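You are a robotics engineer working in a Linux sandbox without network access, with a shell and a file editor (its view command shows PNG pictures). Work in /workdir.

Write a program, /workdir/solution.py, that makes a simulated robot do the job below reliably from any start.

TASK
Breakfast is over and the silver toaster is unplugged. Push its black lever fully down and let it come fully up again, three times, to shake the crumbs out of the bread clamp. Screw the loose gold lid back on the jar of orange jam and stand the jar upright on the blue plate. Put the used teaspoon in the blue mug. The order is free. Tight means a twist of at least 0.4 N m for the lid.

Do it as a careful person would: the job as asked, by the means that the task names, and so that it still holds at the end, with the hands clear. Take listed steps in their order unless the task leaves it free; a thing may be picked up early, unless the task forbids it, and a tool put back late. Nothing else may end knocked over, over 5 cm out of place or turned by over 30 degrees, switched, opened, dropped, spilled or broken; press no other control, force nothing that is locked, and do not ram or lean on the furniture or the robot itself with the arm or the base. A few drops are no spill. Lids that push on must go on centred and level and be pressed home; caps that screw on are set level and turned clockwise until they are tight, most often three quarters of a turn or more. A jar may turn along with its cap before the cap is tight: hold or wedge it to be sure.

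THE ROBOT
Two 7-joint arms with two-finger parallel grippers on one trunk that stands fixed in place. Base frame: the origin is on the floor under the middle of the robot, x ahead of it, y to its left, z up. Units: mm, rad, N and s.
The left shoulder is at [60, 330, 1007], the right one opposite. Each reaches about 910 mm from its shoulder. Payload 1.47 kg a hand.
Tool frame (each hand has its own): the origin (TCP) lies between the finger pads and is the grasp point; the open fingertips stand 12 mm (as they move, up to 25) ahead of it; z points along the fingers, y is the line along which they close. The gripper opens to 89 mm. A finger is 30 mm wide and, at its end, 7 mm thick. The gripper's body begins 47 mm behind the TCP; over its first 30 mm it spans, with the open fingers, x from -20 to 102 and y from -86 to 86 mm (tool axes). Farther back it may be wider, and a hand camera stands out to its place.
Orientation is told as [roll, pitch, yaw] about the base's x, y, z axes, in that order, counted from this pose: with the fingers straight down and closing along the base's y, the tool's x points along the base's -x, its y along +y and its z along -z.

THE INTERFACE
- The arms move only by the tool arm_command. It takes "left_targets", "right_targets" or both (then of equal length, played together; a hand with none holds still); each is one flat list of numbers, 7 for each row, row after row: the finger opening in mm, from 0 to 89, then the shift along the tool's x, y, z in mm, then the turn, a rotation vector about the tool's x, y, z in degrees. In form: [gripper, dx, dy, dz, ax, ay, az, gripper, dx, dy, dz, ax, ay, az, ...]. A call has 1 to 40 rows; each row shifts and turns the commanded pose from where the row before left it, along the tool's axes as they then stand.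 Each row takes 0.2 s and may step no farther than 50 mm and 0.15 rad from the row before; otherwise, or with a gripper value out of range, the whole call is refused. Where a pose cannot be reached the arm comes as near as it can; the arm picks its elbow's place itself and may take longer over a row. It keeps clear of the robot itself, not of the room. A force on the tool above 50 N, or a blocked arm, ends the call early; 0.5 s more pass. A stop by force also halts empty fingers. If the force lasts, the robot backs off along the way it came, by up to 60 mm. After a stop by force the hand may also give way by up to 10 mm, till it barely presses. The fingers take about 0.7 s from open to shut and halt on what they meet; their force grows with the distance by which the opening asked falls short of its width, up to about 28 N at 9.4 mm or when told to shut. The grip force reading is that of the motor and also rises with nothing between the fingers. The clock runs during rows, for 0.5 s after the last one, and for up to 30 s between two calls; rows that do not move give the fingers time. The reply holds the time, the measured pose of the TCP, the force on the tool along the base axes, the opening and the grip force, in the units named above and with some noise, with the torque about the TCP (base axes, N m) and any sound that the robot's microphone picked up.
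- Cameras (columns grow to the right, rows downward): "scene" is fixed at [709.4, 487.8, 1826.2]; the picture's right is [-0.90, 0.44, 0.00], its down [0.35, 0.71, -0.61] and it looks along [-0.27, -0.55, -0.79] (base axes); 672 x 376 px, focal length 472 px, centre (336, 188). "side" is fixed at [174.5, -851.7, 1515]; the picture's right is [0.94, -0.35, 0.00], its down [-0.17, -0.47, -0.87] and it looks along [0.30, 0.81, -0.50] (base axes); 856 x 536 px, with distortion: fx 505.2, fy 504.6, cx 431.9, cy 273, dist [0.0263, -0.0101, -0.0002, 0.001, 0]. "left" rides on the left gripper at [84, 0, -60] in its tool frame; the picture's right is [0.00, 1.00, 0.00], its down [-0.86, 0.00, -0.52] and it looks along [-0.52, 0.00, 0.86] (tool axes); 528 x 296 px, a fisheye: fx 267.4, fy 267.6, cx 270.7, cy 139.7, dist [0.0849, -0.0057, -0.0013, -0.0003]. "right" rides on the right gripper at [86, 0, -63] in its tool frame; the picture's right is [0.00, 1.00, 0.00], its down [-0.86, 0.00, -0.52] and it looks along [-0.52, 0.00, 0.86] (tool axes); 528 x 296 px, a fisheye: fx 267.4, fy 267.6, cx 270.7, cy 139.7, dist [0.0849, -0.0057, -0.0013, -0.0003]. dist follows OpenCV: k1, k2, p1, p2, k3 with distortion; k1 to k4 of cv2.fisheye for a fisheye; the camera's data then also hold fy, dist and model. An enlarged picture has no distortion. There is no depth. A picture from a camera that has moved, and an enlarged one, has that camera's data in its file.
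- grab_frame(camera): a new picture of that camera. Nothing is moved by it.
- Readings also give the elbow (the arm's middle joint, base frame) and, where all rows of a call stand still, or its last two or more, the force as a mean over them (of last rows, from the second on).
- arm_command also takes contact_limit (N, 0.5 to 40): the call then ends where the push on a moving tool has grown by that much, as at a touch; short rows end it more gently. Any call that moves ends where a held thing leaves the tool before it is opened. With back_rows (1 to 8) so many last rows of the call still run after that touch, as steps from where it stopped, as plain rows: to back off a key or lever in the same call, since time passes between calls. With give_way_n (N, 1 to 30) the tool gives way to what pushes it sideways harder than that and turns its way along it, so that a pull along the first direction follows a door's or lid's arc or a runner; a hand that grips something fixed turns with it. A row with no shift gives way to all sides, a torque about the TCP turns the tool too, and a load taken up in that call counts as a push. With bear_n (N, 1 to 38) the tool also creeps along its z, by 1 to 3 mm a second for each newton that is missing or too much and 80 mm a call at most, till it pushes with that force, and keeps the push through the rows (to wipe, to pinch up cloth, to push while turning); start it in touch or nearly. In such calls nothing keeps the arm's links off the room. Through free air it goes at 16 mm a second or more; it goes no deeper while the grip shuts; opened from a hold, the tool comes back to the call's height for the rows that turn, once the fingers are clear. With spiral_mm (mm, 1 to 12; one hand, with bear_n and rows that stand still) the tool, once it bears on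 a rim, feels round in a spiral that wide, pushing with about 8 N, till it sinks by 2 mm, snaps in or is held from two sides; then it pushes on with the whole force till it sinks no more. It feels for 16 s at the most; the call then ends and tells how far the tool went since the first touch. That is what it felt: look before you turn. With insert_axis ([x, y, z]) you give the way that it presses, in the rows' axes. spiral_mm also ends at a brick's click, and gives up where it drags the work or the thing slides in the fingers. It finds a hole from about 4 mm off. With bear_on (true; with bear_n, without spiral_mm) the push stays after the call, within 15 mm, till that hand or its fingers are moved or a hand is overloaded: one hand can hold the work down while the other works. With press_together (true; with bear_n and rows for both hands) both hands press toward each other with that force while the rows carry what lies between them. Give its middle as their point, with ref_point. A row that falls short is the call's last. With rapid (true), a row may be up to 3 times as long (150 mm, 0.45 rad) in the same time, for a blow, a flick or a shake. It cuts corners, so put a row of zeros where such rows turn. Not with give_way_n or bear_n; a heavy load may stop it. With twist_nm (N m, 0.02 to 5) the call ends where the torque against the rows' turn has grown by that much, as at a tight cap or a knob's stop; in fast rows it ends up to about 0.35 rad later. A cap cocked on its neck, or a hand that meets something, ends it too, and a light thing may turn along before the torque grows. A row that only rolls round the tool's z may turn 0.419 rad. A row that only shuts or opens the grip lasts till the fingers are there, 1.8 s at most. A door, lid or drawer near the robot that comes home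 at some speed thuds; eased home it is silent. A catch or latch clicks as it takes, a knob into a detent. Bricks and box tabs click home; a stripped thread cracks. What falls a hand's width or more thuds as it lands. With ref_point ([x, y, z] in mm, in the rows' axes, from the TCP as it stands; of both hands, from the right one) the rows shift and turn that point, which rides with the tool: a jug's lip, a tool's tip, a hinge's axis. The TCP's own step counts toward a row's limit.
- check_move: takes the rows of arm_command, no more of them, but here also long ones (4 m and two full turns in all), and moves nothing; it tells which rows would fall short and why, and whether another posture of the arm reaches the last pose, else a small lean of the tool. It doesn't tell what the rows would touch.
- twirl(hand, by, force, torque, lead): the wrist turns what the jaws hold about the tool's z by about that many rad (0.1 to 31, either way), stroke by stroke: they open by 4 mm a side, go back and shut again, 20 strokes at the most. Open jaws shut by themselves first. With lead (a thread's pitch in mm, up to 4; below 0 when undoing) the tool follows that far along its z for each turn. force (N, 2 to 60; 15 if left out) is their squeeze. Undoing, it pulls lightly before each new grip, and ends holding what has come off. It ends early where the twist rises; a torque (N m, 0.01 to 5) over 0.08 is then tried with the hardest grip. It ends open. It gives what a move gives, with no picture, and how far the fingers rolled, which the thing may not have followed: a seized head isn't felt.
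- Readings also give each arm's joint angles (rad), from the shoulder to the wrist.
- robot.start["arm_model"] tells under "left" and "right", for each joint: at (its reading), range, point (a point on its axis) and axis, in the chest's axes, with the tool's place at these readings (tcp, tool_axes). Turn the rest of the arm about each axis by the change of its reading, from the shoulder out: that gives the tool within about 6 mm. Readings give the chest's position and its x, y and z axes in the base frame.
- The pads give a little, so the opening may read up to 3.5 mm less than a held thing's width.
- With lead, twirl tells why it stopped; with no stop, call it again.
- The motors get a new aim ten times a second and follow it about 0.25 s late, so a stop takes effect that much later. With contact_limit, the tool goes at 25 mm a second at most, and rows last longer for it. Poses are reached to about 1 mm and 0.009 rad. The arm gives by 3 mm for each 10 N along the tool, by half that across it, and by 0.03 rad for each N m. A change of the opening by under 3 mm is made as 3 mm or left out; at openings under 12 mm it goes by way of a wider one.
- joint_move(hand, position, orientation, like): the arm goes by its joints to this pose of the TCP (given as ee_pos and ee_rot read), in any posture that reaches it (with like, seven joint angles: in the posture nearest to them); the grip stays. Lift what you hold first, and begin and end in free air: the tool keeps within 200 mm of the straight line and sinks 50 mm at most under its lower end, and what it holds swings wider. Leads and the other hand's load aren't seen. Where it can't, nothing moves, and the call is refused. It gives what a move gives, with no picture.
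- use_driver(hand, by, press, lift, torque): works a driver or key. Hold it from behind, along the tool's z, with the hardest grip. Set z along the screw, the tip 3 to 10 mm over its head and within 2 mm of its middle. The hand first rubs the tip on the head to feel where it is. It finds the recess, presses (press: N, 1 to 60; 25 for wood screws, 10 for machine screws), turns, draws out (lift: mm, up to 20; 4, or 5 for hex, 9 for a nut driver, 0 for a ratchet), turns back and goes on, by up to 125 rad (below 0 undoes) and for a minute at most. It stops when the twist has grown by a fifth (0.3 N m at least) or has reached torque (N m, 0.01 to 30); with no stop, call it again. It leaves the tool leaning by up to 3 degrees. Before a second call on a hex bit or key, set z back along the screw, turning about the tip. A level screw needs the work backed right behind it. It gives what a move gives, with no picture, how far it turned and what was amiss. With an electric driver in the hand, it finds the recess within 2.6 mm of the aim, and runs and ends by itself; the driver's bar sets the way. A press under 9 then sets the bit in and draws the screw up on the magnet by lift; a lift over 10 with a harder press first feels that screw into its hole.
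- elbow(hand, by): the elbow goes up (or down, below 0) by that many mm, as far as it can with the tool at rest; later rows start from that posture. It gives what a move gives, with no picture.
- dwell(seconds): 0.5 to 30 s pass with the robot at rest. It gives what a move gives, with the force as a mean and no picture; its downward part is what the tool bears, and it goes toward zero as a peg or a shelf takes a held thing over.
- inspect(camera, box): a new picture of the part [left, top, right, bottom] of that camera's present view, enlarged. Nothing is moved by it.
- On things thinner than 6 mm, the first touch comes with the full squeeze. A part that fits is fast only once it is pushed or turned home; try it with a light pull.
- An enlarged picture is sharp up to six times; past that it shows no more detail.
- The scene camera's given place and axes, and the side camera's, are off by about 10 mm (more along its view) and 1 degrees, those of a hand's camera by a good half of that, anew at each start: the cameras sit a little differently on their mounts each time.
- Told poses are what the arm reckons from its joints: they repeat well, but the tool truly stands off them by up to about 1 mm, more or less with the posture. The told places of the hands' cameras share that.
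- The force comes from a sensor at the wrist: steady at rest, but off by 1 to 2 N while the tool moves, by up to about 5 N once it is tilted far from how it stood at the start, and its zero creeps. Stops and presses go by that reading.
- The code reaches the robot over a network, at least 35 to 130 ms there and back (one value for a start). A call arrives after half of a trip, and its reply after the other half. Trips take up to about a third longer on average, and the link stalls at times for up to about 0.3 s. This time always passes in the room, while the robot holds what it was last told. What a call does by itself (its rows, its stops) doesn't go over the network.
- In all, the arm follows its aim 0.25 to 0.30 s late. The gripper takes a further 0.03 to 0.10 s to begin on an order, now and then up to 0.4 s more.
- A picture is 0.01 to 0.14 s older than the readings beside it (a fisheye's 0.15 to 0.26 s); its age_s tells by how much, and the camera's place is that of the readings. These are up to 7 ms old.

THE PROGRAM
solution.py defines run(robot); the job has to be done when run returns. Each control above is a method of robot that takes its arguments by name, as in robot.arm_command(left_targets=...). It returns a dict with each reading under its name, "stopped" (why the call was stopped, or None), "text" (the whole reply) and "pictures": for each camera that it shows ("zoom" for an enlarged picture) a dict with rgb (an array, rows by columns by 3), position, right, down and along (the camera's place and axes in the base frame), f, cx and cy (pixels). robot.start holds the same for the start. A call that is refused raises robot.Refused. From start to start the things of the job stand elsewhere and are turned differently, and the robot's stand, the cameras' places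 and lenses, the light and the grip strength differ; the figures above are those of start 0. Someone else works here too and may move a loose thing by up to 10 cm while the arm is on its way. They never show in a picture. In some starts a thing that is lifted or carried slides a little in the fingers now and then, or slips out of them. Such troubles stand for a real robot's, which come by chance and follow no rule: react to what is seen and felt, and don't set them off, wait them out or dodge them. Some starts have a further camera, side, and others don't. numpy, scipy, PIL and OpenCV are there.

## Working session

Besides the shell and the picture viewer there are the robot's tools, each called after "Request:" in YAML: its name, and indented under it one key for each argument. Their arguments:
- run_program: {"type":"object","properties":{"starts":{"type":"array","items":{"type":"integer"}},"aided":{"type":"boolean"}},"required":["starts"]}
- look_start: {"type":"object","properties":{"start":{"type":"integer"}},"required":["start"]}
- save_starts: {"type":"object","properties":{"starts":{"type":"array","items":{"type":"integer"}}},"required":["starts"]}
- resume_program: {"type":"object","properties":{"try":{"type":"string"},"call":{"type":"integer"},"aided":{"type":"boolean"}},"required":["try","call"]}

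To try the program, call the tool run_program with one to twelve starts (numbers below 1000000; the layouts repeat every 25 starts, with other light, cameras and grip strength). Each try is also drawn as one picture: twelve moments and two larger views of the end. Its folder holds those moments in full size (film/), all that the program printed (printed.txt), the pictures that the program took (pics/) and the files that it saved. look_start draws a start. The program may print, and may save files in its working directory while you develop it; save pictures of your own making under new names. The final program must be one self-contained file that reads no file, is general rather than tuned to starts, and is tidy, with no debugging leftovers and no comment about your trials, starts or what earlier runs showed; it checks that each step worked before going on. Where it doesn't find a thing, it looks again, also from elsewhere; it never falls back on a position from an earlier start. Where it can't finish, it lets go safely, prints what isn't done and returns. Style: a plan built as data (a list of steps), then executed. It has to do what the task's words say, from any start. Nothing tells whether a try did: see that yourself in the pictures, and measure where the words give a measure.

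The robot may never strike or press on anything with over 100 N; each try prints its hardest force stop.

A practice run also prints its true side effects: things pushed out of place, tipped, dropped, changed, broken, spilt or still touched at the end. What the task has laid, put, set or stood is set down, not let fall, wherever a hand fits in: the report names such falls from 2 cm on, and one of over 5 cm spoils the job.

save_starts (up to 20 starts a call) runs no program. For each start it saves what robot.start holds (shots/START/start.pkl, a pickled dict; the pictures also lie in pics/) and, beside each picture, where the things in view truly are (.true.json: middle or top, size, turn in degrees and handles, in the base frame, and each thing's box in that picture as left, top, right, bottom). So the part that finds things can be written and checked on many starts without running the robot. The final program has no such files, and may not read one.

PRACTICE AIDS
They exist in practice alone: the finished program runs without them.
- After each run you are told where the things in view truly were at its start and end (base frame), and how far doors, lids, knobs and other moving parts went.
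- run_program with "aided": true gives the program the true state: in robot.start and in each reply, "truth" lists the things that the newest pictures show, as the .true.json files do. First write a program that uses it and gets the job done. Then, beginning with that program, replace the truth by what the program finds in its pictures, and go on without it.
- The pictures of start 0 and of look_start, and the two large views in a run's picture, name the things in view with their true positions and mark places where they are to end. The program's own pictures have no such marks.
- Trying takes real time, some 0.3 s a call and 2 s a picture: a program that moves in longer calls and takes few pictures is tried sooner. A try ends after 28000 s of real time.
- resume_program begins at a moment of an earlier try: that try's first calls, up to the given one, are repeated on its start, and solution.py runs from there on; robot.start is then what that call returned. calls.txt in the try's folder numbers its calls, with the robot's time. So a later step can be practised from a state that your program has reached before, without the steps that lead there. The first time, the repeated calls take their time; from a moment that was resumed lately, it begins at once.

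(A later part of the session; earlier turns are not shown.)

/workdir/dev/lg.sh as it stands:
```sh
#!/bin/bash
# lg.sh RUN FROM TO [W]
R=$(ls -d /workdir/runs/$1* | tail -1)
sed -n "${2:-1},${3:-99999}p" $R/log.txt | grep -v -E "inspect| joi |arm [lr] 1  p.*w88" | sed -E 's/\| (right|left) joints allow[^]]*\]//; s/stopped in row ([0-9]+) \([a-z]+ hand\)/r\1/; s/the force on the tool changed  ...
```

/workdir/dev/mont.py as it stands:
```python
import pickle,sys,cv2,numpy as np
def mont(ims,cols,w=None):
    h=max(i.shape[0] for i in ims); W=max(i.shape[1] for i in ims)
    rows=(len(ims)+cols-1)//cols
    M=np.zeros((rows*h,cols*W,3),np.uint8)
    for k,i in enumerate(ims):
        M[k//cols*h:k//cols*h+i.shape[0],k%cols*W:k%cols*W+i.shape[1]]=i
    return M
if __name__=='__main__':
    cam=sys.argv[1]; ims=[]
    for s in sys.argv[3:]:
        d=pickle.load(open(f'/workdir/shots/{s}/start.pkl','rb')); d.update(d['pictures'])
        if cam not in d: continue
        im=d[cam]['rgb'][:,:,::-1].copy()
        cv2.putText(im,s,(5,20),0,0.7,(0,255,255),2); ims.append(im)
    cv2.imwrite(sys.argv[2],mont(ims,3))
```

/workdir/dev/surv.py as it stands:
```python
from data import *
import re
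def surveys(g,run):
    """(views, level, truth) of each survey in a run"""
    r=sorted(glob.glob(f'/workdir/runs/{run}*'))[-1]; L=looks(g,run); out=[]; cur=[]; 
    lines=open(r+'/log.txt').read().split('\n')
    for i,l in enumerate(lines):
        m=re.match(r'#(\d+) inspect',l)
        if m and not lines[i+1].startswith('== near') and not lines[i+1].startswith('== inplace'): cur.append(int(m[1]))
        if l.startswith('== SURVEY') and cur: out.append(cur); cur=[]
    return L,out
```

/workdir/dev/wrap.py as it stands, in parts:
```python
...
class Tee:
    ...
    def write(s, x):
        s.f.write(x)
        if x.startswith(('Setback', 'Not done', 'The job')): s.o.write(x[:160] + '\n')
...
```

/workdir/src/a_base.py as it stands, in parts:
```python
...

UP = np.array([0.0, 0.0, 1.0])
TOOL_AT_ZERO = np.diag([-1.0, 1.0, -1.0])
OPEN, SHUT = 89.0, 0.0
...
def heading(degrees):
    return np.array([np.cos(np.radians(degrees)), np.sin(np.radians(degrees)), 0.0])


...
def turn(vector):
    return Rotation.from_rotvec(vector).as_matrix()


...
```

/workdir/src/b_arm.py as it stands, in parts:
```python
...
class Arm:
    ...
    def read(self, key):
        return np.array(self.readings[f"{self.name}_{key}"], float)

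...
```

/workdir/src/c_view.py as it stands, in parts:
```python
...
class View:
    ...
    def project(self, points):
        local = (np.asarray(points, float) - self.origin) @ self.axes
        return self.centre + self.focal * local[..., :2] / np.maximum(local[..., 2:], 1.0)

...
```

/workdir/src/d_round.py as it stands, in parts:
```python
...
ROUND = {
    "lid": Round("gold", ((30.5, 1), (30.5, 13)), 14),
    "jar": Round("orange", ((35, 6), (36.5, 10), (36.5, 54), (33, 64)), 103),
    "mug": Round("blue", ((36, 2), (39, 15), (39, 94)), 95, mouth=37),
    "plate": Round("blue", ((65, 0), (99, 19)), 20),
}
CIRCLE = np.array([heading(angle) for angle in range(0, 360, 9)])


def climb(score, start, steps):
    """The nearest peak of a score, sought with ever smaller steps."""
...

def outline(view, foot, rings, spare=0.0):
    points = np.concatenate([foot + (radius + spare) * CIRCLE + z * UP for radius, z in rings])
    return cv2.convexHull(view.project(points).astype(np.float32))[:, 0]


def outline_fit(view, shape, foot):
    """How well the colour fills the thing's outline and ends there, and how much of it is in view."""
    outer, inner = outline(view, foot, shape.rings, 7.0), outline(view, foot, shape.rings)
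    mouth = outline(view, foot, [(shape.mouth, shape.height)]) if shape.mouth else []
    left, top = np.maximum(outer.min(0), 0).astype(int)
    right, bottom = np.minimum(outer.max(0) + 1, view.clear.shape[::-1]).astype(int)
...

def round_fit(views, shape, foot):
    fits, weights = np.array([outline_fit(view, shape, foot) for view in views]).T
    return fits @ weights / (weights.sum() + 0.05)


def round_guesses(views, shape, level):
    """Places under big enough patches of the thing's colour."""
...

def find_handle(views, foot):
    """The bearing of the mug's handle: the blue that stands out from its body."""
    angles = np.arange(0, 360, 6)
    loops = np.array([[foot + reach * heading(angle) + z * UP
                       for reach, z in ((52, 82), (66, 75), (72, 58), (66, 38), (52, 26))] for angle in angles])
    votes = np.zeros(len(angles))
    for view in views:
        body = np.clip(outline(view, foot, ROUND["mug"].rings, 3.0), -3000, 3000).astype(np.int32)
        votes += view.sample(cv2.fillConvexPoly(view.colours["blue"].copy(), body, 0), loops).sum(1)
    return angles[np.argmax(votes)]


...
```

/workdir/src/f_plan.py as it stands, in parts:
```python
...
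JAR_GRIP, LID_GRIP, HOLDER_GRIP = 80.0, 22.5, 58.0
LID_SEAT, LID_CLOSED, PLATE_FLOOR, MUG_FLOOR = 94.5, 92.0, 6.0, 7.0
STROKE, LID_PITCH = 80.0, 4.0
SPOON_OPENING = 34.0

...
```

Request:
run_program:
  starts: [100,101,102,103,104,105]
  aided: true

```text
start 100: the program ran to its end; ended at 608 s after 341 calls; force stops 0; side effects: none; picture: runs/032_start100/film.png
truly, at the start (base frame, mm): toaster lever middle [881.0, 70.0, 1041.0], slid to -0.0 (shut 0.0, open 76.0); apricot jam jar middle [552.0, -107.0, 966.0], turned 132.0 degrees; side plate top [470.0, 205.0, 921.0], turned -168.0 degrees; teaspoon middle [430.0, -412.0, 922.0], turned -80.0 degrees; mug blue top [713.0, -156.0, 922.0], turned 72.0 degrees; side plate middle [470.0, 205.0, 925.0], turned -168.0 degrees; lid middle [500.0, 20.0, 922.0], turned -90.0 degrees
truly, at the end (base frame, mm): toaster lever middle [881.0, 70.0, 1041.0], slid to -0.0 (shut 0.0, open 76.0); apricot jam jar middle [471.0, 206.0, 973.0], turned 156.0 degrees; side plate top [470.0, 205.0, 921.0], turned -168.0 degrees; teaspoon middle [719.0, -144.0, 982.0], turned -124.0 degrees; mug blue top [713.0, -156.0, 922.0], turned 72.0 degrees; third tripod leg middle [405.0, 585.0, 958.0], turned to 2.7 degrees (shut 0.0, open 52.0); lid middle [471.0, 206.0, 1021.0], turned 33.0 degrees; second tripod leg middle [408.0, 572.0, 928.0], turned to 2.2 degrees (shut 0.0, open 52.0); first tripod leg middle [404.0, 615.0, 930.0], turned to 7.7 degrees (shut 0.0, open 52.0)
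truly, parts that move: toaster lever slides from 0 (shut) to 76 (open) mm: -0 at the start, -0 to 76 on the way, -0 at the end; third tripod leg turns from 0 (shut) to 52 (open) degrees: 2.7 at the start, 2.7 to 2.7 on the way, 2.7 at the end; second tripod leg turns from 0 (shut) to 52 (open) degrees: 2.2 at the start, 2.2 to 2.2 on the way, 2.2 at the end; first tripod leg turns from 0 (shut) to 52 (open) degrees: 7.7 at the start, 7.7 to 7.7 on the way, 7.7 at the end; kettle lid turns from 0 (shut) to 82 (open) degrees: -0 at the start, -0 to -0 on the way, -0 at the end; kettle switch turns from 0 (shut) to 14 (open) degrees: 0 at the start, 0 to 0 on the way, 0 at the end; toaster browning dial turns from 0 (shut) to 250 (open) degrees: 100 at the start, 100 to 100 on the way, 100 at the end; toaster cancel button slides from 0 (shut) to 2 (open) mm: -0 at the start, -0 to -0 on the way, -0 at the end
The job is done.

start 101: the program ran to its end; ended at 807 s after 447 calls; force stops 0; side effects: none; picture: runs/032_start101/film.png
truly, at the start (base frame, mm): toaster lever middle [931.0, 120.0, 1041.0], slid to -0.0 (shut 0.0, open 76.0); apricot jam jar middle [691.0, 77.0, 966.0], turned -175.0 degrees; side plate top [524.0, 479.0, 921.0], turned -82.0 degrees; teaspoon middle [536.0, -97.0, 922.0], turned -64.0 degrees; mug blue top [617.0, -400.0, 922.0], turned -126.0 degrees; lid middle [550.0, 70.0, 922.0], turned -90.0 degrees
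truly, at the end (base frame, mm): toaster lever middle [931.0, 120.0, 1041.0], slid to -0.0 (shut 0.0, open 76.0); apricot jam jar middle [526.0, 480.0, 973.0], turned -138.0 degrees; side plate top [524.0, 479.0, 921.0], turned -82.0 degrees; teaspoon middle [630.0, -392.0, 983.0], turned -138.0 degrees; mug blue top [617.0, -400.0, 922.0], turned -126.0 degrees; lid middle [526.0, 480.0, 1021.0], turned 77.0 degrees; third tripod leg middle [455.0, 635.0, 958.0], turned to 2.7 degrees (shut 0.0, open 52.0); side plate middle [524.0, 479.0, 925.0], turned -82.0 degrees; second tripod leg middle [458.0, 622.0, 928.0], turned to 2.2 degrees (shut 0.0, open 52.0); first tripod leg middle [454.0, 665.0, 930.0], turned to 7.7 degrees (shut 0.0, open 52.0)
truly, parts that move: toaster lever slides from 0 (shut) to 76 (open) mm: -0 at the start, -0 to 76 on the way, -0 at the end; third tripod leg turns from 0 (shut) to 52 (open) degrees: 2.7 at the start, 2.7 to 2.7 on the way, 2.7 at the end; second tripod leg turns from 0 (shut) to 52 (open) degrees: 2.2 at the start, 2.2 to 2.2 on the way, 2.2 at the end; first tripod leg turns from 0 (shut) to 52 (open) degrees: 7.7 at the start, 7.7 to 7.7 on the way, 7.7 at the end; kettle switch turns from 0 (shut) to 14 (open) degrees: 0 at the start, 0 to 0 on the way, 0 at the end; kettle lid turns from 0 (shut) to 82 (open) degrees: -0 at the start, -0 to -0 on the way, -0 at the end; toaster browning dial turns from 0 (shut) to 250 (open) degrees: 100 at the start, 100 to 100 on the way, 100 at the end; toaster cancel button slides from 0 (shut) to 2 (open) mm: -0 at the start, -0 to -0 on the way, -0 at the end
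Setback: the fingers missed the spoon
The job is done.

start 102: the program ran to its end; ended at 610 s after 340 calls; force stops 0; side effects: none; picture: runs/032_start102/film.png
truly, at the start (base frame, mm): toaster lever middle [831.0, 20.0, 1041.0], slid to -0.0 (shut 0.0, open 76.0); apricot jam jar middle [617.0, -96.0, 966.0], turned 20.0 degrees; side plate top [415.0, 163.0, 921.0], turned -13.0 degrees; teaspoon middle [462.0, -287.0, 922.0], turned 91.0 degrees; third tripod leg middle [355.0, 535.0, 958.0], turned to 2.7 degrees (shut 0.0, open 52.0); first tripod leg middle [354.0, 565.0, 930.0], turned to 7.7 degrees (shut 0.0, open 52.0); second tripod leg middle [358.0, 522.0, 928.0], turned to 2.2 degrees (shut 0.0, open 52.0); phone tripod middle [541.0, 560.0, 948.0], turned 97.0 degrees; tripod extension middle [590.0, 565.0, 951.0], slid to 0.0 (shut 0.0, open 150.0); mug middle [452.0, -489.0, 962.0], turned -139.0 degrees; tripod thumb screw middle [678.0, 604.0, 956.0], turned to 0.0 degrees (shut 0.0, open 120.0); phone clamp jaw middle [714.0, 580.0, 991.0], slid to -0.0 (shut 0.0, open 28.0); lid middle [450.0, -30.0, 922.0], turned -90.0 degrees; tripod head middle [703.0, 578.0, 947.0], turned to 85.0 degrees (shut 0.0, open 85.0)
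truly, at the end (base frame, mm): toaster lever middle [831.0, 20.0, 1041.0], slid to -0.0 (shut 0.0, open 76.0); apricot jam jar middle [418.0, 163.0, 973.0], turned 48.0 degrees; side plate top [415.0, 163.0, 921.0], turned -13.0 degrees; teaspoon middle [472.0, -490.0, 982.0], turned 116.0 degrees; third tripod leg middle [355.0, 535.0, 958.0], turned to 2.7 degrees (shut 0.0, open 52.0); mug middle [452.0, -489.0, 962.0], turned -139.0 degrees; second tripod leg middle [358.0, 522.0, 928.0], turned to 2.2 degrees (shut 0.0, open 52.0); first tripod leg middle [354.0, 565.0, 930.0], turned to 7.7 degrees (shut 0.0, open 52.0); lid middle [418.0, 163.0, 1021.0], turned 36.0 degrees; phone tripod middle [541.0, 560.0, 948.0], turned 97.0 degrees
truly, parts that move: toaster lever slides from 0 (shut) to 76 (open) mm: -0 at the start, -0 to 76 on the way, -0 at the end; third tripod leg turns from 0 (shut) to 52 (open) degrees: 2.7 at the start, 2.7 to 2.7 on the way, 2.7 at the end; first tripod leg turns from 0 (shut) to 52 (open) degrees: 7.7 at the start, 7.7 to 7.7 on the way, 7.7 at the end; second tripod leg turns from 0 (shut) to 52 (open) degrees: 2.2 at the start, 2.2 to 2.2 on the way, 2.2 at the end; tripod extension slides from 0 (shut) to 150 (open) mm: 0 at the start, 0 to 0 on the way, 0 at the end; tripod thumb screw turns from 0 (shut) to 120 (open) degrees: 0 at the start, 0 to 0 on the way, 0 at the end; phone clamp jaw slides from 0 (shut) to 28 (open) mm: -0 at the start, -0 to -0 on the way, -0 at the end; tripod head turns from 0 (shut) to 85 (open) degrees: 85 at the start, 85 to 85 on the way, 85 at the end
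The job is done.

start 103: the program ran to its end; ended at 860 s after 475 calls; force stops 0; side effects: none; picture: runs/032_start103/film.png
truly, at the start (base frame, mm): toaster lever middle [881.0, 70.0, 1041.0], slid to -0.0 (shut 0.0, open 76.0); apricot jam jar middle [464.0, 134.0, 966.0], turned -179.0 degrees; side plate top [491.0, 312.0, 921.0], turned 88.0 degrees; teaspoon middle [682.0, -100.0, 922.0], turned 79.0 degrees; mug blue top [472.0, -186.0, 922.0], turned -176.0 degrees; mug middle [454.0, -187.0, 962.0], turned -176.0 degrees; side plate middle [491.0, 312.0, 925.0], turned 88.0 degrees; lid middle [500.0, 20.0, 922.0], turned -90.0 degrees
truly, at the end (base frame, mm): toaster lever middle [881.0, 70.0, 1041.0], slid to -0.0 (shut 0.0, open 76.0); apricot jam jar middle [480.0, 249.0, 978.0], turned -173.0 degrees; side plate top [491.0, 312.0, 921.0], turned 88.0 degrees; teaspoon middle [486.0, -192.0, 982.0], turned 156.0 degrees; mug blue top [472.0, -186.0, 922.0], turned -176.0 degrees; lid middle [482.0, 266.0, 1023.0], turned -171.0 degrees; third tripod leg middle [405.0, 585.0, 958.0], turned to 2.7 degrees (shut 0.0, open 52.0); second tripod leg middle [408.0, 572.0, 928.0], turned to 2.2 degrees (shut 0.0, open 52.0); first tripod leg middle [404.0, 615.0, 930.0], turned to 7.7 degrees (shut 0.0, open 52.0); side plate middle [491.0, 312.0, 925.0], turned 88.0 degrees; mug middle [454.0, -187.0, 962.0], turned -176.0 degrees
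truly, parts that move: toaster lever slides from 0 (shut) to 76 (open) mm: -0 at the start, -0 to 76 on the way, -0 at the end; third tripod leg turns from 0 (shut) to 52 (open) degrees: 2.7 at the start, 2.7 to 2.7 on the way, 2.7 at the end; second tripod leg turns from 0 (shut) to 52 (open) degrees: 2.2 at the start, 2.2 to 2.2 on the way, 2.2 at the end; first tripod leg turns from 0 (shut) to 52 (open) degrees: 7.7 at the start, 7.7 to 7.7 on the way, 7.7 at the end; kettle lid turns from 0 (shut) to 82 (open) degrees: -0 at the start, -0 to -0 on the way, -0 at the end; kettle switch turns from 0 (shut) to 14 (open) degrees: 0 at the start, 0 to 0 on the way, 0 at the end; toaster browning dial turns from 0 (shut) to 250 (open) degrees: 100 at the start, 100 to 100 on the way, 100 at the end; toaster cancel button slides from 0 (shut) to 2 (open) mm: -0 at the start, -0 to -0 on the way, -0 at the end
Setback: the left arm was stopped: stopped in row 14 (left hand): the held thing left the tool; the commanded pose is now the measured one
Setback: the hand touched something on its way to the lid
Setback: the hand touched something on its way to the lid
Setback: the hand touched something on its way to the lid
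Not done: stand the jar on the blue plate

start 104: the program ran to its end; ended at 704 s after 398 calls; force stops 0; side effects: none; picture: runs/032_start104/film.png
truly, at the start (base frame, mm): toaster lever middle [831.0, 120.0, 1041.0], slid to -0.0 (shut 0.0, open 76.0); apricot jam jar middle [556.0, -75.0, 966.0], turned -38.0 degrees; side plate top [421.0, 359.0, 921.0], turned -83.0 degrees; teaspoon middle [468.0, -240.0, 922.0], turned 147.0 degrees; measuring cup middle [650.0, -500.0, 941.0], turned -78.0 degrees; mug middle [738.0, -241.0, 962.0], turned -89.0 degrees; lid middle [450.0, 70.0, 922.0], turned -90.0 degrees
truly, at the end (base frame, mm): toaster lever middle [831.0, 120.0, 1041.0], slid to -0.0 (shut 0.0, open 76.0); apricot jam jar middle [422.0, 359.0, 973.0], turned 5.0 degrees; side plate top [421.0, 359.0, 921.0], turned -83.0 degrees; teaspoon middle [751.0, -234.0, 983.0], turned 143.0 degrees; mug blue top [738.0, -223.0, 922.0], turned -89.0 degrees; lid middle [422.0, 359.0, 1021.0], turned 53.0 degrees; side plate middle [421.0, 359.0, 925.0], turned -83.0 degrees; third tripod leg middle [355.0, 635.0, 958.0], turned to 2.7 degrees (shut 0.0, open 52.0); second tripod leg middle [358.0, 622.0, 928.0], turned to 2.2 degrees (shut 0.0, open 52.0); first tripod leg middle [354.0, 665.0, 930.0], turned to 7.7 degrees (shut 0.0, open 52.0)
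truly, parts that move: toaster lever slides from 0 (shut) to 76 (open) mm: -0 at the start, -0 to 76 on the way, -0 at the end; third tripod leg turns from 0 (shut) to 52 (open) degrees: 2.7 at the start, 2.7 to 2.7 on the way, 2.7 at the end; second tripod leg turns from 0 (shut) to 52 (open) degrees: 2.2 at the start, 2.2 to 2.2 on the way, 2.2 at the end; first tripod leg turns from 0 (shut) to 52 (open) degrees: 7.7 at the start, 7.7 to 7.7 on the way, 7.7 at the end; kettle switch turns from 0 (shut) to 14 (open) degrees: 0 at the start, 0 to 0 on the way, 0 at the end; kettle lid turns from 0 (shut) to 82 (open) degrees: -0 at the start, -0 to -0 on the way, -0 at the end; toaster browning dial turns from 0 (shut) to 250 (open) degrees: 100 at the start, 100 to 100 on the way, 100 at the end; toaster cancel button slides from 0 (shut) to 2 (open) mm: -0 at the start, -0 to -0 on the way, -0 at the end
Setback: the fingers missed the spoon
The job is done.

start 105: the program ran to its end; ended at 717 s after 393 calls; force stops 0; side effects: none; picture: runs/032_start105/film.png
truly, at the start (base frame, mm): toaster lever middle [881.0, 120.0, 1041.0], slid to -0.0 (shut 0.0, open 76.0); apricot jam jar middle [709.0, 53.0, 966.0], turned 57.0 degrees; side plate top [509.0, 466.0, 921.0], turned -6.0 degrees; teaspoon middle [411.0, -63.0, 922.0], turned 63.0 degrees; mug blue top [733.0, -250.0, 922.0], turned 82.0 degrees; lid middle [500.0, 70.0, 922.0], turned -90.0 degrees
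truly, at the end (base frame, mm): toaster lever middle [881.0, 120.0, 1041.0], slid to -0.0 (shut 0.0, open 76.0); apricot jam jar middle [507.0, 465.0, 973.0], turned 95.0 degrees; side plate top [509.0, 466.0, 921.0], turned -6.0 degrees; teaspoon middle [745.0, -261.0, 983.0], turned 139.0 degrees; mug blue top [733.0, -250.0, 922.0], turned 82.0 degrees; lid middle [507.0, 465.0, 1021.0], turned 63.0 degrees; third tripod leg middle [405.0, 635.0, 958.0], turned to 2.7 degrees (shut 0.0, open 52.0); second tripod leg middle [408.0, 622.0, 928.0], turned to 2.2 degrees (shut 0.0, open 52.0); side plate middle [509.0, 466.0, 925.0], turned -6.0 degrees; first tripod leg middle [404.0, 665.0, 930.0], turned to 7.7 degrees (shut 0.0, open 52.0)
truly, parts that move: toaster lever slides from 0 (shut) to 76 (open) mm: -0 at the start, -0 to 76 on the way, -0 at the end; third tripod leg turns from 0 (shut) to 52 (open) degrees: 2.7 at the start, 2.7 to 2.7 on the way, 2.7 at the end; second tripod leg turns from 0 (shut) to 52 (open) degrees: 2.2 at the start, 2.2 to 2.2 on the way, 2.2 at the end; first tripod leg turns from 0 (shut) to 52 (open) degrees: 7.7 at the start, 7.7 to 7.7 on the way, 7.7 at the end; kettle switch turns from 0 (shut) to 14 (open) degrees: 0 at the start, 0 to 0 on the way, 0 at the end; kettle lid turns from 0 (shut) to 82 (open) degrees: -0 at the start, -0 to -0 on the way, -0 at the end; toaster browning dial turns from 0 (shut) to 250 (open) degrees: 100 at the start, 100 to 100 on the way, 100 at the end; toaster cancel button slides from 0 (shut) to 2 (open) mm: -0 at the start, -0 to -0 on the way, -0 at the end
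The job is done.
```

View /workdir/runs/032_start103/film.png

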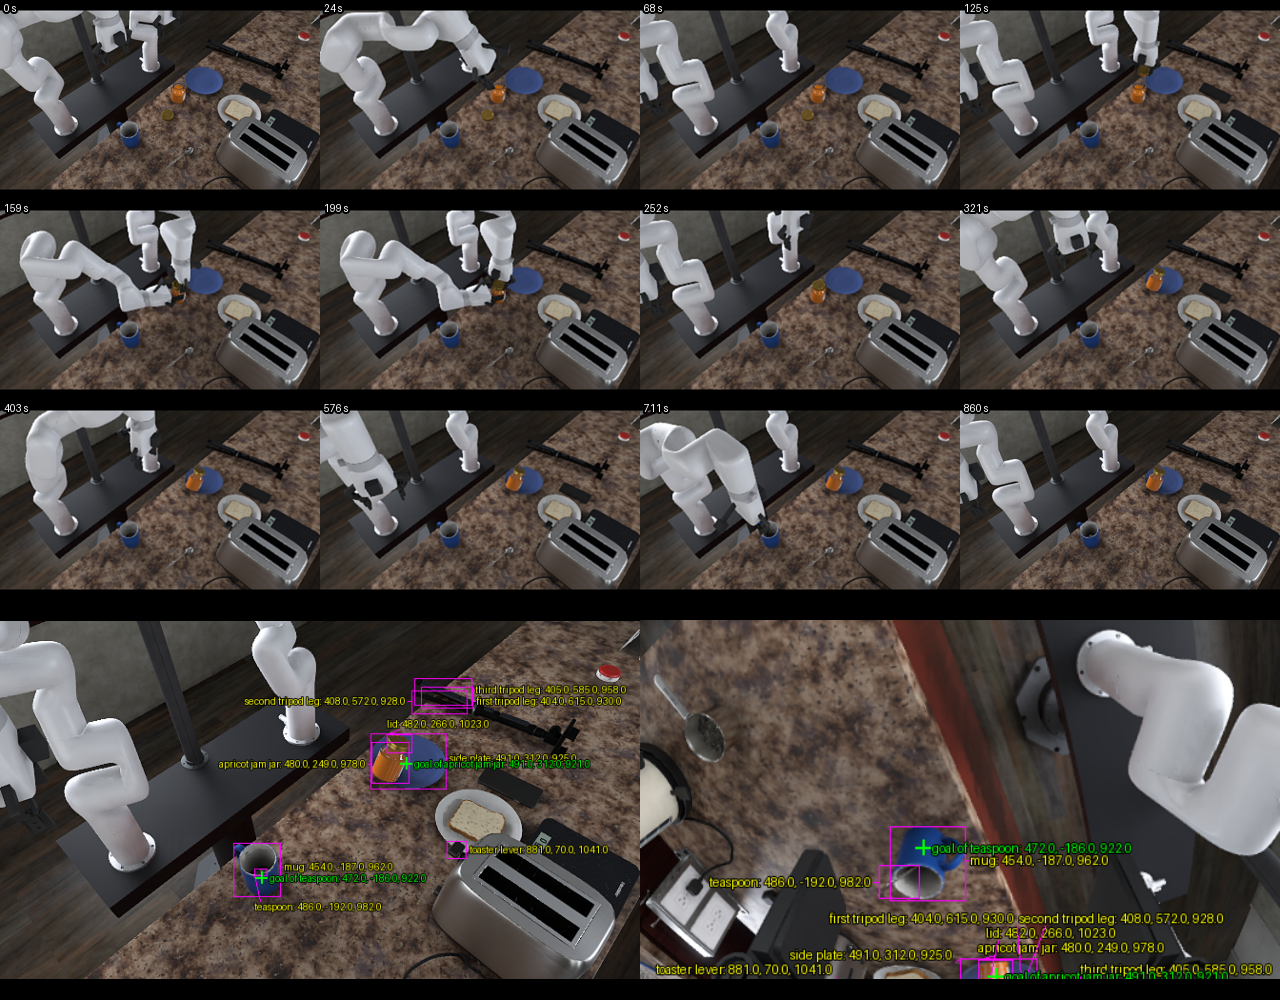

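```bash
cd /workdir; grep -n -E "STEP|Setback" runs/032_start103/log.txt | cut -c1-150; n=$(grep -n "held thing left" runs/032_start103/log.txt | head -1 | cut -d: -f1); dev/lg.sh 032_start103 $((n-22)) $((n+75)) 170
```

```text
57:== STEP screw the lid on the jar
125:== STEP OK
175:== STEP stand the jar on the blue plate
193:Setback: the left arm was stopped: stopped in row 14 (left hand): the held thing left the tool; the commanded pose is now the measured one
239:== STEP stand the jar on the blue plate
251:Setback: the hand touched something on its way to the lid
297:== STEP stand the jar on the blue plate
309:Setback: the hand touched something on its way to the lid
355:== STEP stand the jar on the blue plate
367:Setback: the hand touched something on its way to the lid
413:== STEP push the toaster's lever down three times
454:== STEP OK
498:== STEP put the teaspoon in the blue mug
531:== STEP OK
==     mug [472.0,-185.5,914.5] err [-0.0,0.5]
==     lever [761.4,69.0,1076.5] err [-0.6,-1.0]
==     spoon [681.6,-100.9,914.5] err [-0.4,-0.9]
==     jar [463.4,133.4,914.5] err [-0.6,-0.6]
==     lid [463.4,133.4,1006.5] err [-0.6,-0.6]
== STEP stand the jar on the blue plate
#148 292s arm l 4  p[463.3,133.2,1104.7] F[0.2,-0.5,0.5] T[0.08,0.02,0.0] w88.8  
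== near lid [463.4,134.9,1006.5] err [-0.6,0.9]
#151 296s arm l 14 {'contact_limit': 4} p[463.8,134.3,1050.1] F[0.3,-0.4,-0.1] T[0.06,0.03,0.01] w88.8  
== near lid [464.5,135.6,1006.5] err [0.5,1.6]
#154 300s arm l 14 {'contact_limit': 4} p[464.3,136.0,995.3] F[0.0,-0.4,-0.2] T[0.06,-0.01,0.01] w88.8  
== inplace lid 0.7
#157 303s arm l 1  p[464.3,135.6,996.0] F[-0.6,-1.2,0.9] T[0.07,0.02,-0.01] w71.5  
#158 304s arm l 5  p[464.2,136.0,1028.5] F[0.3,-0.6,-4.8] T[0.09,0.03,0.0] w71.5  
#159 308s arm l 24  p[479.9,240.3,1030.4] F[0.8,-1.3,0.2] T[-0.03,0.07,0.01] w60.8 STOP r14: the held thing left the tool
Setback: the left arm was stopped: r14: the held thing left the tool
#162 311s arm l 2  p[479.4,240.7,1084.8] F[0.2,-0.4,-0.4] T[0.06,0.03,0.01] w88.8  
#163 312s arm l 4  p[479.5,240.2,1189.6] F[0.1,-0.2,0.0] T[0.02,0.02,0.02] w88.8  
== SURVEY level 914.5 bowl 78 handle 180
==     plate [490.7,312.9,914.5] err [-0.3,0.9]
==     mug [471.9,-185.5,914.5] err [-0.1,0.5]
==     lever [761.6,70.6,1076.5] err [-0.4,0.6]
==     spoon [681.9,-99.4,914.5] err [-0.1,0.6]
==     lid [482.7,263.9,1012.5] err [-0.3,-2.1]
==     jar [482.7,263.9,920.5] err [1.7,14.9]
== STEP stand the jar on the blue plate
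#200 382s arm l 3  p[482.9,263.8,1110.9] F[0.1,-0.5,0.4] T[0.07,0.0,0.02] w88.8  
== near lid [479.7,265.4,1012.5] err [-3.3,-0.6]
#203 386s arm l 14 {'contact_limit': 4} p[480.0,266.2,1056.0] F[0.2,-1.1,-0.3] T[0.15,0.0,0.03] w88.8  
== near lid [479.0,265.7,1012.5] err [-4.0,-0.3]
#206 390s arm l 14 {'contact_limit': 4} p[479.5,265.8,1012.6] F[-0.1,-0.9,-0.2] T[0.06,-0.02,0.02] w88.8 STOP r13: touch
Setback: the hand touched something on its way to the lid
#207 391s arm l 2  p[479.5,265.6,1056.3] F[0.6,-0.4,-0.5] T[0.07,0.05,0.02] w88.8  
#208 392s arm l 2  p[482.2,263.5,1111.0] F[0.0,-0.5,-0.1] T[0.06,-0.04,0.01] w88.8  
#209 393s arm l 3  p[481.8,263.7,1190.4] F[0.3,-0.5,-0.6] T[0.06,0.02,0.02] w88.8  
```

```bash
cd /workdir/dev; cat t_spk.py; echo ----; cat sh.py; echo ---; cat t_plan.py; echo ---; cat lib0.py | head -50; ls ../runs | wc -l; ls ../runs/032_start103 ; df -h /workdir | tail -1
```

```text
from surv import *
g=src(*'abcdef'); globals().update({k:v for k,v in g.items() if k!='__name__'})
for run in sys.argv[1:]:
    L,SV=surveys(g,run); V=[L[n]() for n in SV[-1]]; m,lev,bare=calibrate(V,914.5); K=find_things(V,lev,bare)
    st=pickle.load(open(f'/workdir/shots/{int(run.split("start")[1])%25}/start.pkl','rb')); arms=[Arm(NS(start=st),st,h) for h in('left','right')]
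    print(run,{k:v[:2].round() for k,v in K.places.items()},K.bowl_bearing,K.handle_bearing,'spots',len(K.bare_spots(70)))
    def badness(spot): return gap(spot, K["spoon"]) + 3 * max(0, 150 - K.room(np.array([[*spot + 5 * UP, 0]]), ("spoon",)))
    for spot in sorted(K.bare_spots(70), key=badness)[:45:3]:
        A=K.with_thing('spoon',spot); print('  ',spot[:2],'after',choose(A,spoon_routes(A,arms)) is not None,'shift',choose(K,spoon_shifting_routes(K,arms,spot)) is not None)
    print('  lift only',choose(K,spoon_shifting_routes(K,arms,K['spoon'])) is not None)
----
from data import *
g=src(*'abc'); ims=[]; sc=float(os.environ.get('SC',0.7))
for a in sys.argv[2:]:
    run,ns=a.split(':'); L=looks(g,run)
    for n in ns.split(','):
        for k in ([k for k in L if int(n.split('-')[0])<=k<=int(n.split('-')[1])] if '-' in n else [int(n)]):
            im=cv2.resize(L[k]().rgb[:,:,::-1],None,fx=sc,fy=sc,interpolation=cv2.INTER_AREA); cv2.putText(im,f'{run} #{k}',(3,14),0,0.5,(0,255,255),1); ims.append(im)
cv2.imwrite('/workdir/dev/m.png',mont(ims,int(sys.argv[1])))
---
from data import *
from summ import truth
g=src(*'abcdef'); globals().update({k:v for k,v in g.items() if k!='__name__'})
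def setup(s,rng=None):
    st=pickle.load(open(f'/workdir/shots/{s}/start.pkl','rb')); T=truth(s); rb=NS(start=st); arms=[Arm(rb,st,h) for h in('left','right')]
    P={}
    if 'lid' not in T: T['lid']={'centre':np.array(T['toaster lever']['handles'][0])-[262,50,0]}
    for n,k in dict(lid='lid',jar='apricot jam jar',mug='mug blue_top',plate='side plate_top',spoon='teaspoon').items(): P[n]=at(ctr(T[k]),915)
    P['lever']=at(T['toaster lever']['handles'][0],1077)
    K=Kitchen(915.,None,P,T['mug blue_top']['yaw'],T['teaspoon']['yaw']); edge=P['lid'][0]-120; K.edge=edge
    if rng is not None:
        n=['lid','jar','mug','spoon','plate'][rng.integers(5)]; old=P[n]
        for _ in range(200):
            P[n]=old+heading(rng.uniform(0,360))*rng.uniform(50,100); B=np.array(K.blocks(n))
            if (B[:,0]-B[:,4]).min()>edge and K.room(np.c_[B[:,:2],np.full(len(B),915+5.),np.zeros(len(B))],(n,))>B[:,4].max()+15: break
        else: P[n]=old
        K.moved=n
    pts=np.array([(x,y) for x in np.arange(edge+5,900,10) for y in np.arange(-600,500,10.)]); keep=[K.room(np.array([[*p,920,0]]))>0 and gap(p,P['lever']+[-28,195,0])>100 for p in pts[abs(pts[:,1])<330]]
    K.bare=cKDTree(pts[abs(pts[:,1])<330][keep]); return K,arms
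def d(r):
    if r is None: return 'NONE!!!'
    R=r.legs[0].poses[-1][1]; return f"{r.arm.name[0]} c{r.cost:.0f} dn{np.degrees(np.arcsin(-R[2,2])):.0f} rm{hand_room(K,r):.0f}"
if __name__=='__main__':
  seed=int(sys.argv[1]); 
  for s in range(25):
    K,arms=setup(s,np.random.default_rng(seed*100+s) if seed else None); t=time.time(); o=f'{s:2d} '+getattr(K,'moved','')+f" jar{K['jar'][:2].astype(int)} "
    o+='feel '+('ok' if choose(K,feeling_routes(K,arms)) else 'NONE!!!')
    if not screwing_routes(K,arms):
        r=route_to_work_spot(K,arms); o+=' | move '+d(r)
        if r: K.places['jar']=at(r.legs[1].poses[-1][0],915); o+=str(K['jar'][:2].astype(int))
    h=screwing_routes(K,arms); o+=' | hold '+(d(h[0])+' / '+d(h[1]) if h else 'NONE!!!')
    K.places['lid']=K['jar']+[0,0,95]; tgt=K['plate']+[0,0,6]; o+=' | serve '+d(choose(K,jar_routes(K,arms,tgt)))
    K.places['jar']=tgt; K.places['lid']=tgt+[0,0,95]
    o+=' | lever '+d(choose(K,lever_routes(K,arms)))+' | spoon '+d(choose(K,spoon_routes(K,arms)))
    if not seed or 'NONE' in o or len(sys.argv)>2: print(o,f'{time.time()-t:.0f}s',flush=True)
---
import numpy as np, cv2, pickle, time
from scipy.spatial.transform import Rotation as Rot
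R0=np.diag([-1.,1.,-1.])
def rot_of(rpy): return Rot.from_euler('xyz',rpy).as_matrix()@R0
def rpy_of(R): return Rot.from_matrix(R@R0.T).as_euler('xyz')
def tool(yaw=0,pitch=0,roll=0):
    return rot_of(np.radians([roll,pitch,yaw]))
class Bot:
    def __init__(s,robot):
        s.r=robot; s.last=robot.start; s.grip={h:min(89,s.last[h+'_width']) for h in('left','right')}; s.n=0
    def pose(s,h): return np.array(s.last[h+'_ee_pos']),rot_of(s.last[h+'_ee_rot'])
    def rows(s,h,p1,R1=None,g=None,step=40,astep=0.13,frm=None):
        p0,Ra=frm if frm is not None else s.pose(h)
        R1=Ra if R1 is None else R1
        g=s.grip[h] if g is None else g
        rv=Rot.from_matrix(Ra.T@R1).as_rotvec(); d=np.array(p1,float)-p0
        n=int(max(1,np.ceil(np.linalg.norm(d)/step),np.ceil(np.linalg.norm(rv)/astep)))
        out=[];R=Ra
        for i in range(n):
            out.append([g,*(R.T@d/n),*np.degrees(rv/n)]); R=R@Rot.from_rotvec(rv/n).as_matrix()
        return out
    def send(s,h,rows,**kw):
        s.grip[h]=rows[-1][0]
        for i in range(0,len(rows),40):
            s.last=s.r.arm_command(**{h+'_targets':[float(x) for r in rows[i:i+40] for x in r]},**kw)
            if s.last['stopped']: break
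        s.show(h); return s.last
    def go(s,h,p,R=None,g=None,step=40,astep=0.13,**kw):
        return s.send(h,s.rows(h,p,R,g,step,astep),**kw)
    def hand(s,h,g): return s.send(h,[[g,0,0,0,0,0,0]])
    def show(s,h):
        l=s.last
        print(h,'t',l['t'],l[h+'_ee_pos'],np.round(np.degrees(l[h+'_ee_rot']),1),'F',l[h+'_force'],'T',l[h+'_ft_torque'],'w',l[h+'_width'],l[h+'_grasp_force'],'q',l[h+'_joint angles'],'STOP' if l['stopped'] else '',l['stopped'] or '')
    def note(s):
        print('   >>',[x for x in s.last['text'].split('\n') if not x.startswith(('left_','right_','chest','t:'))])
    def snap(s,name,cam,box=None):
        r=s.r.grab_frame(camera=cam) if box is None else s.r.inspect(camera=cam,box=[int(b) for b in box])
        p=list(r['pictures'].values())[0]
        pickle.dump(dict(p,reply={k:v for k,v in r.items() if k!='pictures'},state={k:v for k,v in s.last.items() if k!='pictures'}),open(f'{name}.pkl','wb'))
        cv2.imwrite(f'{name}.png',p['rgb'][:,:,::-1]); return r
def project(p,P):
    P=np.atleast_2d(P)-p['position']; x,y,z=P@p['right'],P@p['down'],P@p['along']
    fy=p.get('fy',p['f'])
    if p.get('model')=='fisheye':
        r=np.hypot(x,y)+1e-9; t=np.arctan2(r,z); k=p['dist']; d=t*(1+k[0]*t**2+k[1]*t**4+k[2]*t**6+k[3]*t**8)/r
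        return np.c_[p['cx']+p['f']*x*d,p['cy']+fy*y*d]
    return np.c_[p['cx']+p['f']*x/z,p['cy']+fy*y/z]
def box_at(p,P,w):
    u,v=project(p,P)[0]; H,W=p['rgb'].shape[:2]; h=w*H/W
    l=np.clip(u-w/2,0,W-w); t=np.clip(v-h/2,0,H-h); return [l,t,l+w,t+h]
102
calls.txt
film
film.png
log.txt
pics
printed.txt
shots.pkl
solution.py
/dev/vda        252G  5.1G   77G   7% /
```

```bash
cd /workdir; cp -r src /tmp/src_before_lean; python - <<'EOF'
import re
def sub(path, old, new):
    s = open(path).read()
    assert s.count(old) == 1, (path, old, s.count(old))
    open(path, 'w').write(s.replace(old, new))
sub('src/a_base.py', 'UP = np.array([0.0, 0.0, 1.0])\n', 'UP, UPRIGHT = np.array([0.0, 0.0, 1.0]), np.eye(3)\n')
d = 'src/d_round.py'
sub(d, '''CIRCLE = np.array([heading(angle) for angle in range(0, 360, 9)])
''', '''LID_SEAT, LID_CLOSED, PLATE_FLOOR, MUG_FLOOR = 94.5, 92.0, 6.0, 7.0
CIRCLE = np.array([heading(angle) for angle in range(0, 360, 9)])
''')
sub(d, '''def outline(view, foot, rings, spare=0.0):
    points = np.concatenate([foot + (radius + spare) * CIRCLE + z * UP for radius, z in rings])
    return cv2.convexHull(view.project(points).astype(np.float32))[:, 0]


def outline_fit(view, shape, foot):
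    """How well the colour fills the thing's outline and ends there, and how much of it is in view."""
    outer, inner = outline(view, foot, shape.rings, 7.0), outline(view, foot, shape.rings)
    mouth = outline(view, foot, [(shape.mouth, shape.height)]) if shape.mouth else []
''', '''def outline(view, foot, axes, rings, spare=0.0):
    points = np.concatenate([(radius + spare) * CIRCLE + z * UP for radius, z in rings])
    return cv2.convexHull(view.project(foot + points @ axes.T).astype(np.float32))[:, 0]


def outline_fit(view, shape, foot, axes):
    """How well the colour fills the thing's outline and ends there, and how much of it is in view."""
    outer, inner = outline(view, foot, axes, shape.rings, 7.0), outline(view, foot, axes, shape.rings)
    mouth = outline(view, foot, axes, [(shape.mouth, shape.height)]) if shape.mouth else []
''')
sub(d, '''def round_fit(views, shape, foot):
    fits, weights = np.array([outline_fit(view, shape, foot) for view in views]).T
''', '''def round_fit(views, shape, foot, axes=UPRIGHT):
    fits, weights = np.array([outline_fit(view, shape, foot, axes) for view in views]).T
''')
sub(d, 'outline(view, foot, ROUND["mug"].rings, 3.0)', 'outline(view, foot, UPRIGHT, ROUND["mug"].rings, 3.0)')
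sub(d, '''def find_handle(views, foot):''', '''def find_closed_jar(views, level):
    """The foot and the axes of the jar with its lid on, whether it stands, leans or lies; None if it isn't seen."""
    body = replace(ROUND["jar"], mouth=ROUND["lid"].radius)

    def placed(guess):
        axes = turn(np.radians([*guess[3:], 0]))
        return guess[:3] - 35 * axes[:, 2], axes

    def score(guess):
        foot, axes = placed(guess)
        lid = foot + LID_CLOSED * axes[:, 2]
        return round_fit(views, body, foot, axes) + round_fit(views, ROUND["lid"], lid, axes)

    leans = [tilt * heading(angle)[:2] for tilt in (10, 35, 90) for angle in range(0, 360, 20)]
    peaks = [climb(score, max((np.r_[xy, level + 40, lean] for lean in leans), key=score), (12, 5))
             for xy in round_guesses(views, body, level)]
    if not peaks:
        return None
    guess, fit = climb(score, max(peaks, key=lambda peak: peak[1])[0], (3, 1.5, 0.7))
    return placed(guess) if fit > 0.9 else None


def find_handle(views, foot):''')
sub('src/f_plan.py', 'LID_SEAT, LID_CLOSED, PLATE_FLOOR, MUG_FLOOR = 94.5, 92.0, 6.0, 7.0\n', '')
EOF
cat dev/surv.py; cat dev/data.py
```

```text
from data import *
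import re
def surveys(g,run):
    """(views, level, truth) of each survey in a run"""
    r=sorted(glob.glob(f'/workdir/runs/{run}*'))[-1]; L=looks(g,run); out=[]; cur=[]; 
    lines=open(r+'/log.txt').read().split('\n')
    for i,l in enumerate(lines):
        m=re.match(r'#(\d+) inspect',l)
        if m and not lines[i+1].startswith('== near') and not lines[i+1].startswith('== inplace'): cur.append(int(m[1]))
        if l.startswith('== SURVEY') and cur: out.append(cur); cur=[]
    return L,out
import sys,pickle,glob,os,time,numpy as np,cv2
sys.path.insert(0,'/workdir/dev')
from mont import mont
np.set_printoptions(suppress=True,precision=2,linewidth=200)
def src(*parts):
    g={'__name__':'__main__'}
    for f in sorted(glob.glob('/workdir/src/*.py')):
        if os.path.basename(f)[0] in parts: exec(compile(open(f).read(),f,'exec'),g)
    return g
RUNS=sorted(glob.glob('/workdir/runs/009_*')+glob.glob('/workdir/runs/010_*'))
def shots(r): 
    d=pickle.load(open(r+'/shots.pkl','rb')); return {s['hand'][0]+s['name']:s for s in d['shots']},d['start']
def views(g,r,fix=False):
    S,st=shots(r); m,z=pickle.load(open(r+'/cal.pkl','rb')); V={}
    for k,s in S.items():
        if k.endswith('_raw'): continue
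        v=mk(g,s); v.mount(m[s['hand']]); v.shot=s; v.name=k; V[k]=v
    T=list(S.values())[-1]['truth']
    return V,z,T
def ctr(t): return np.array(t.get('centre',t.get('top')))

from types import SimpleNamespace as NS
def mk(g,s): return g['View'](s['pic'],NS(name=s['hand'],pose=s['pose'],width=s['width']))

import json
def looks(g,run):
    r=sorted(glob.glob(f'/workdir/runs/{run}*'))[-1]; S=pickle.load(open(r+'/shots.pkl','rb')); F=sorted(glob.glob(r+'/pics/*_zoom.png'),key=lambda f:int(os.path.basename(f).split('_')[0]))
    assert len(S)==len(F),(len(S),len(F))
    def get(s,f):
        j=json.load(open(f[:-3]+'json')); j['rgb']=cv2.imread(f)[:,:,::-1]
        v=g['View'](j,NS(name=s['hand'],pose=s['pose'],width=s['width'])); v.mount(s['mount']); v.shot=s; v.file=f; return v
    return {s['n']:(lambda s=s,f=f:get(s,f)) for s,f in zip(S,F)}
```

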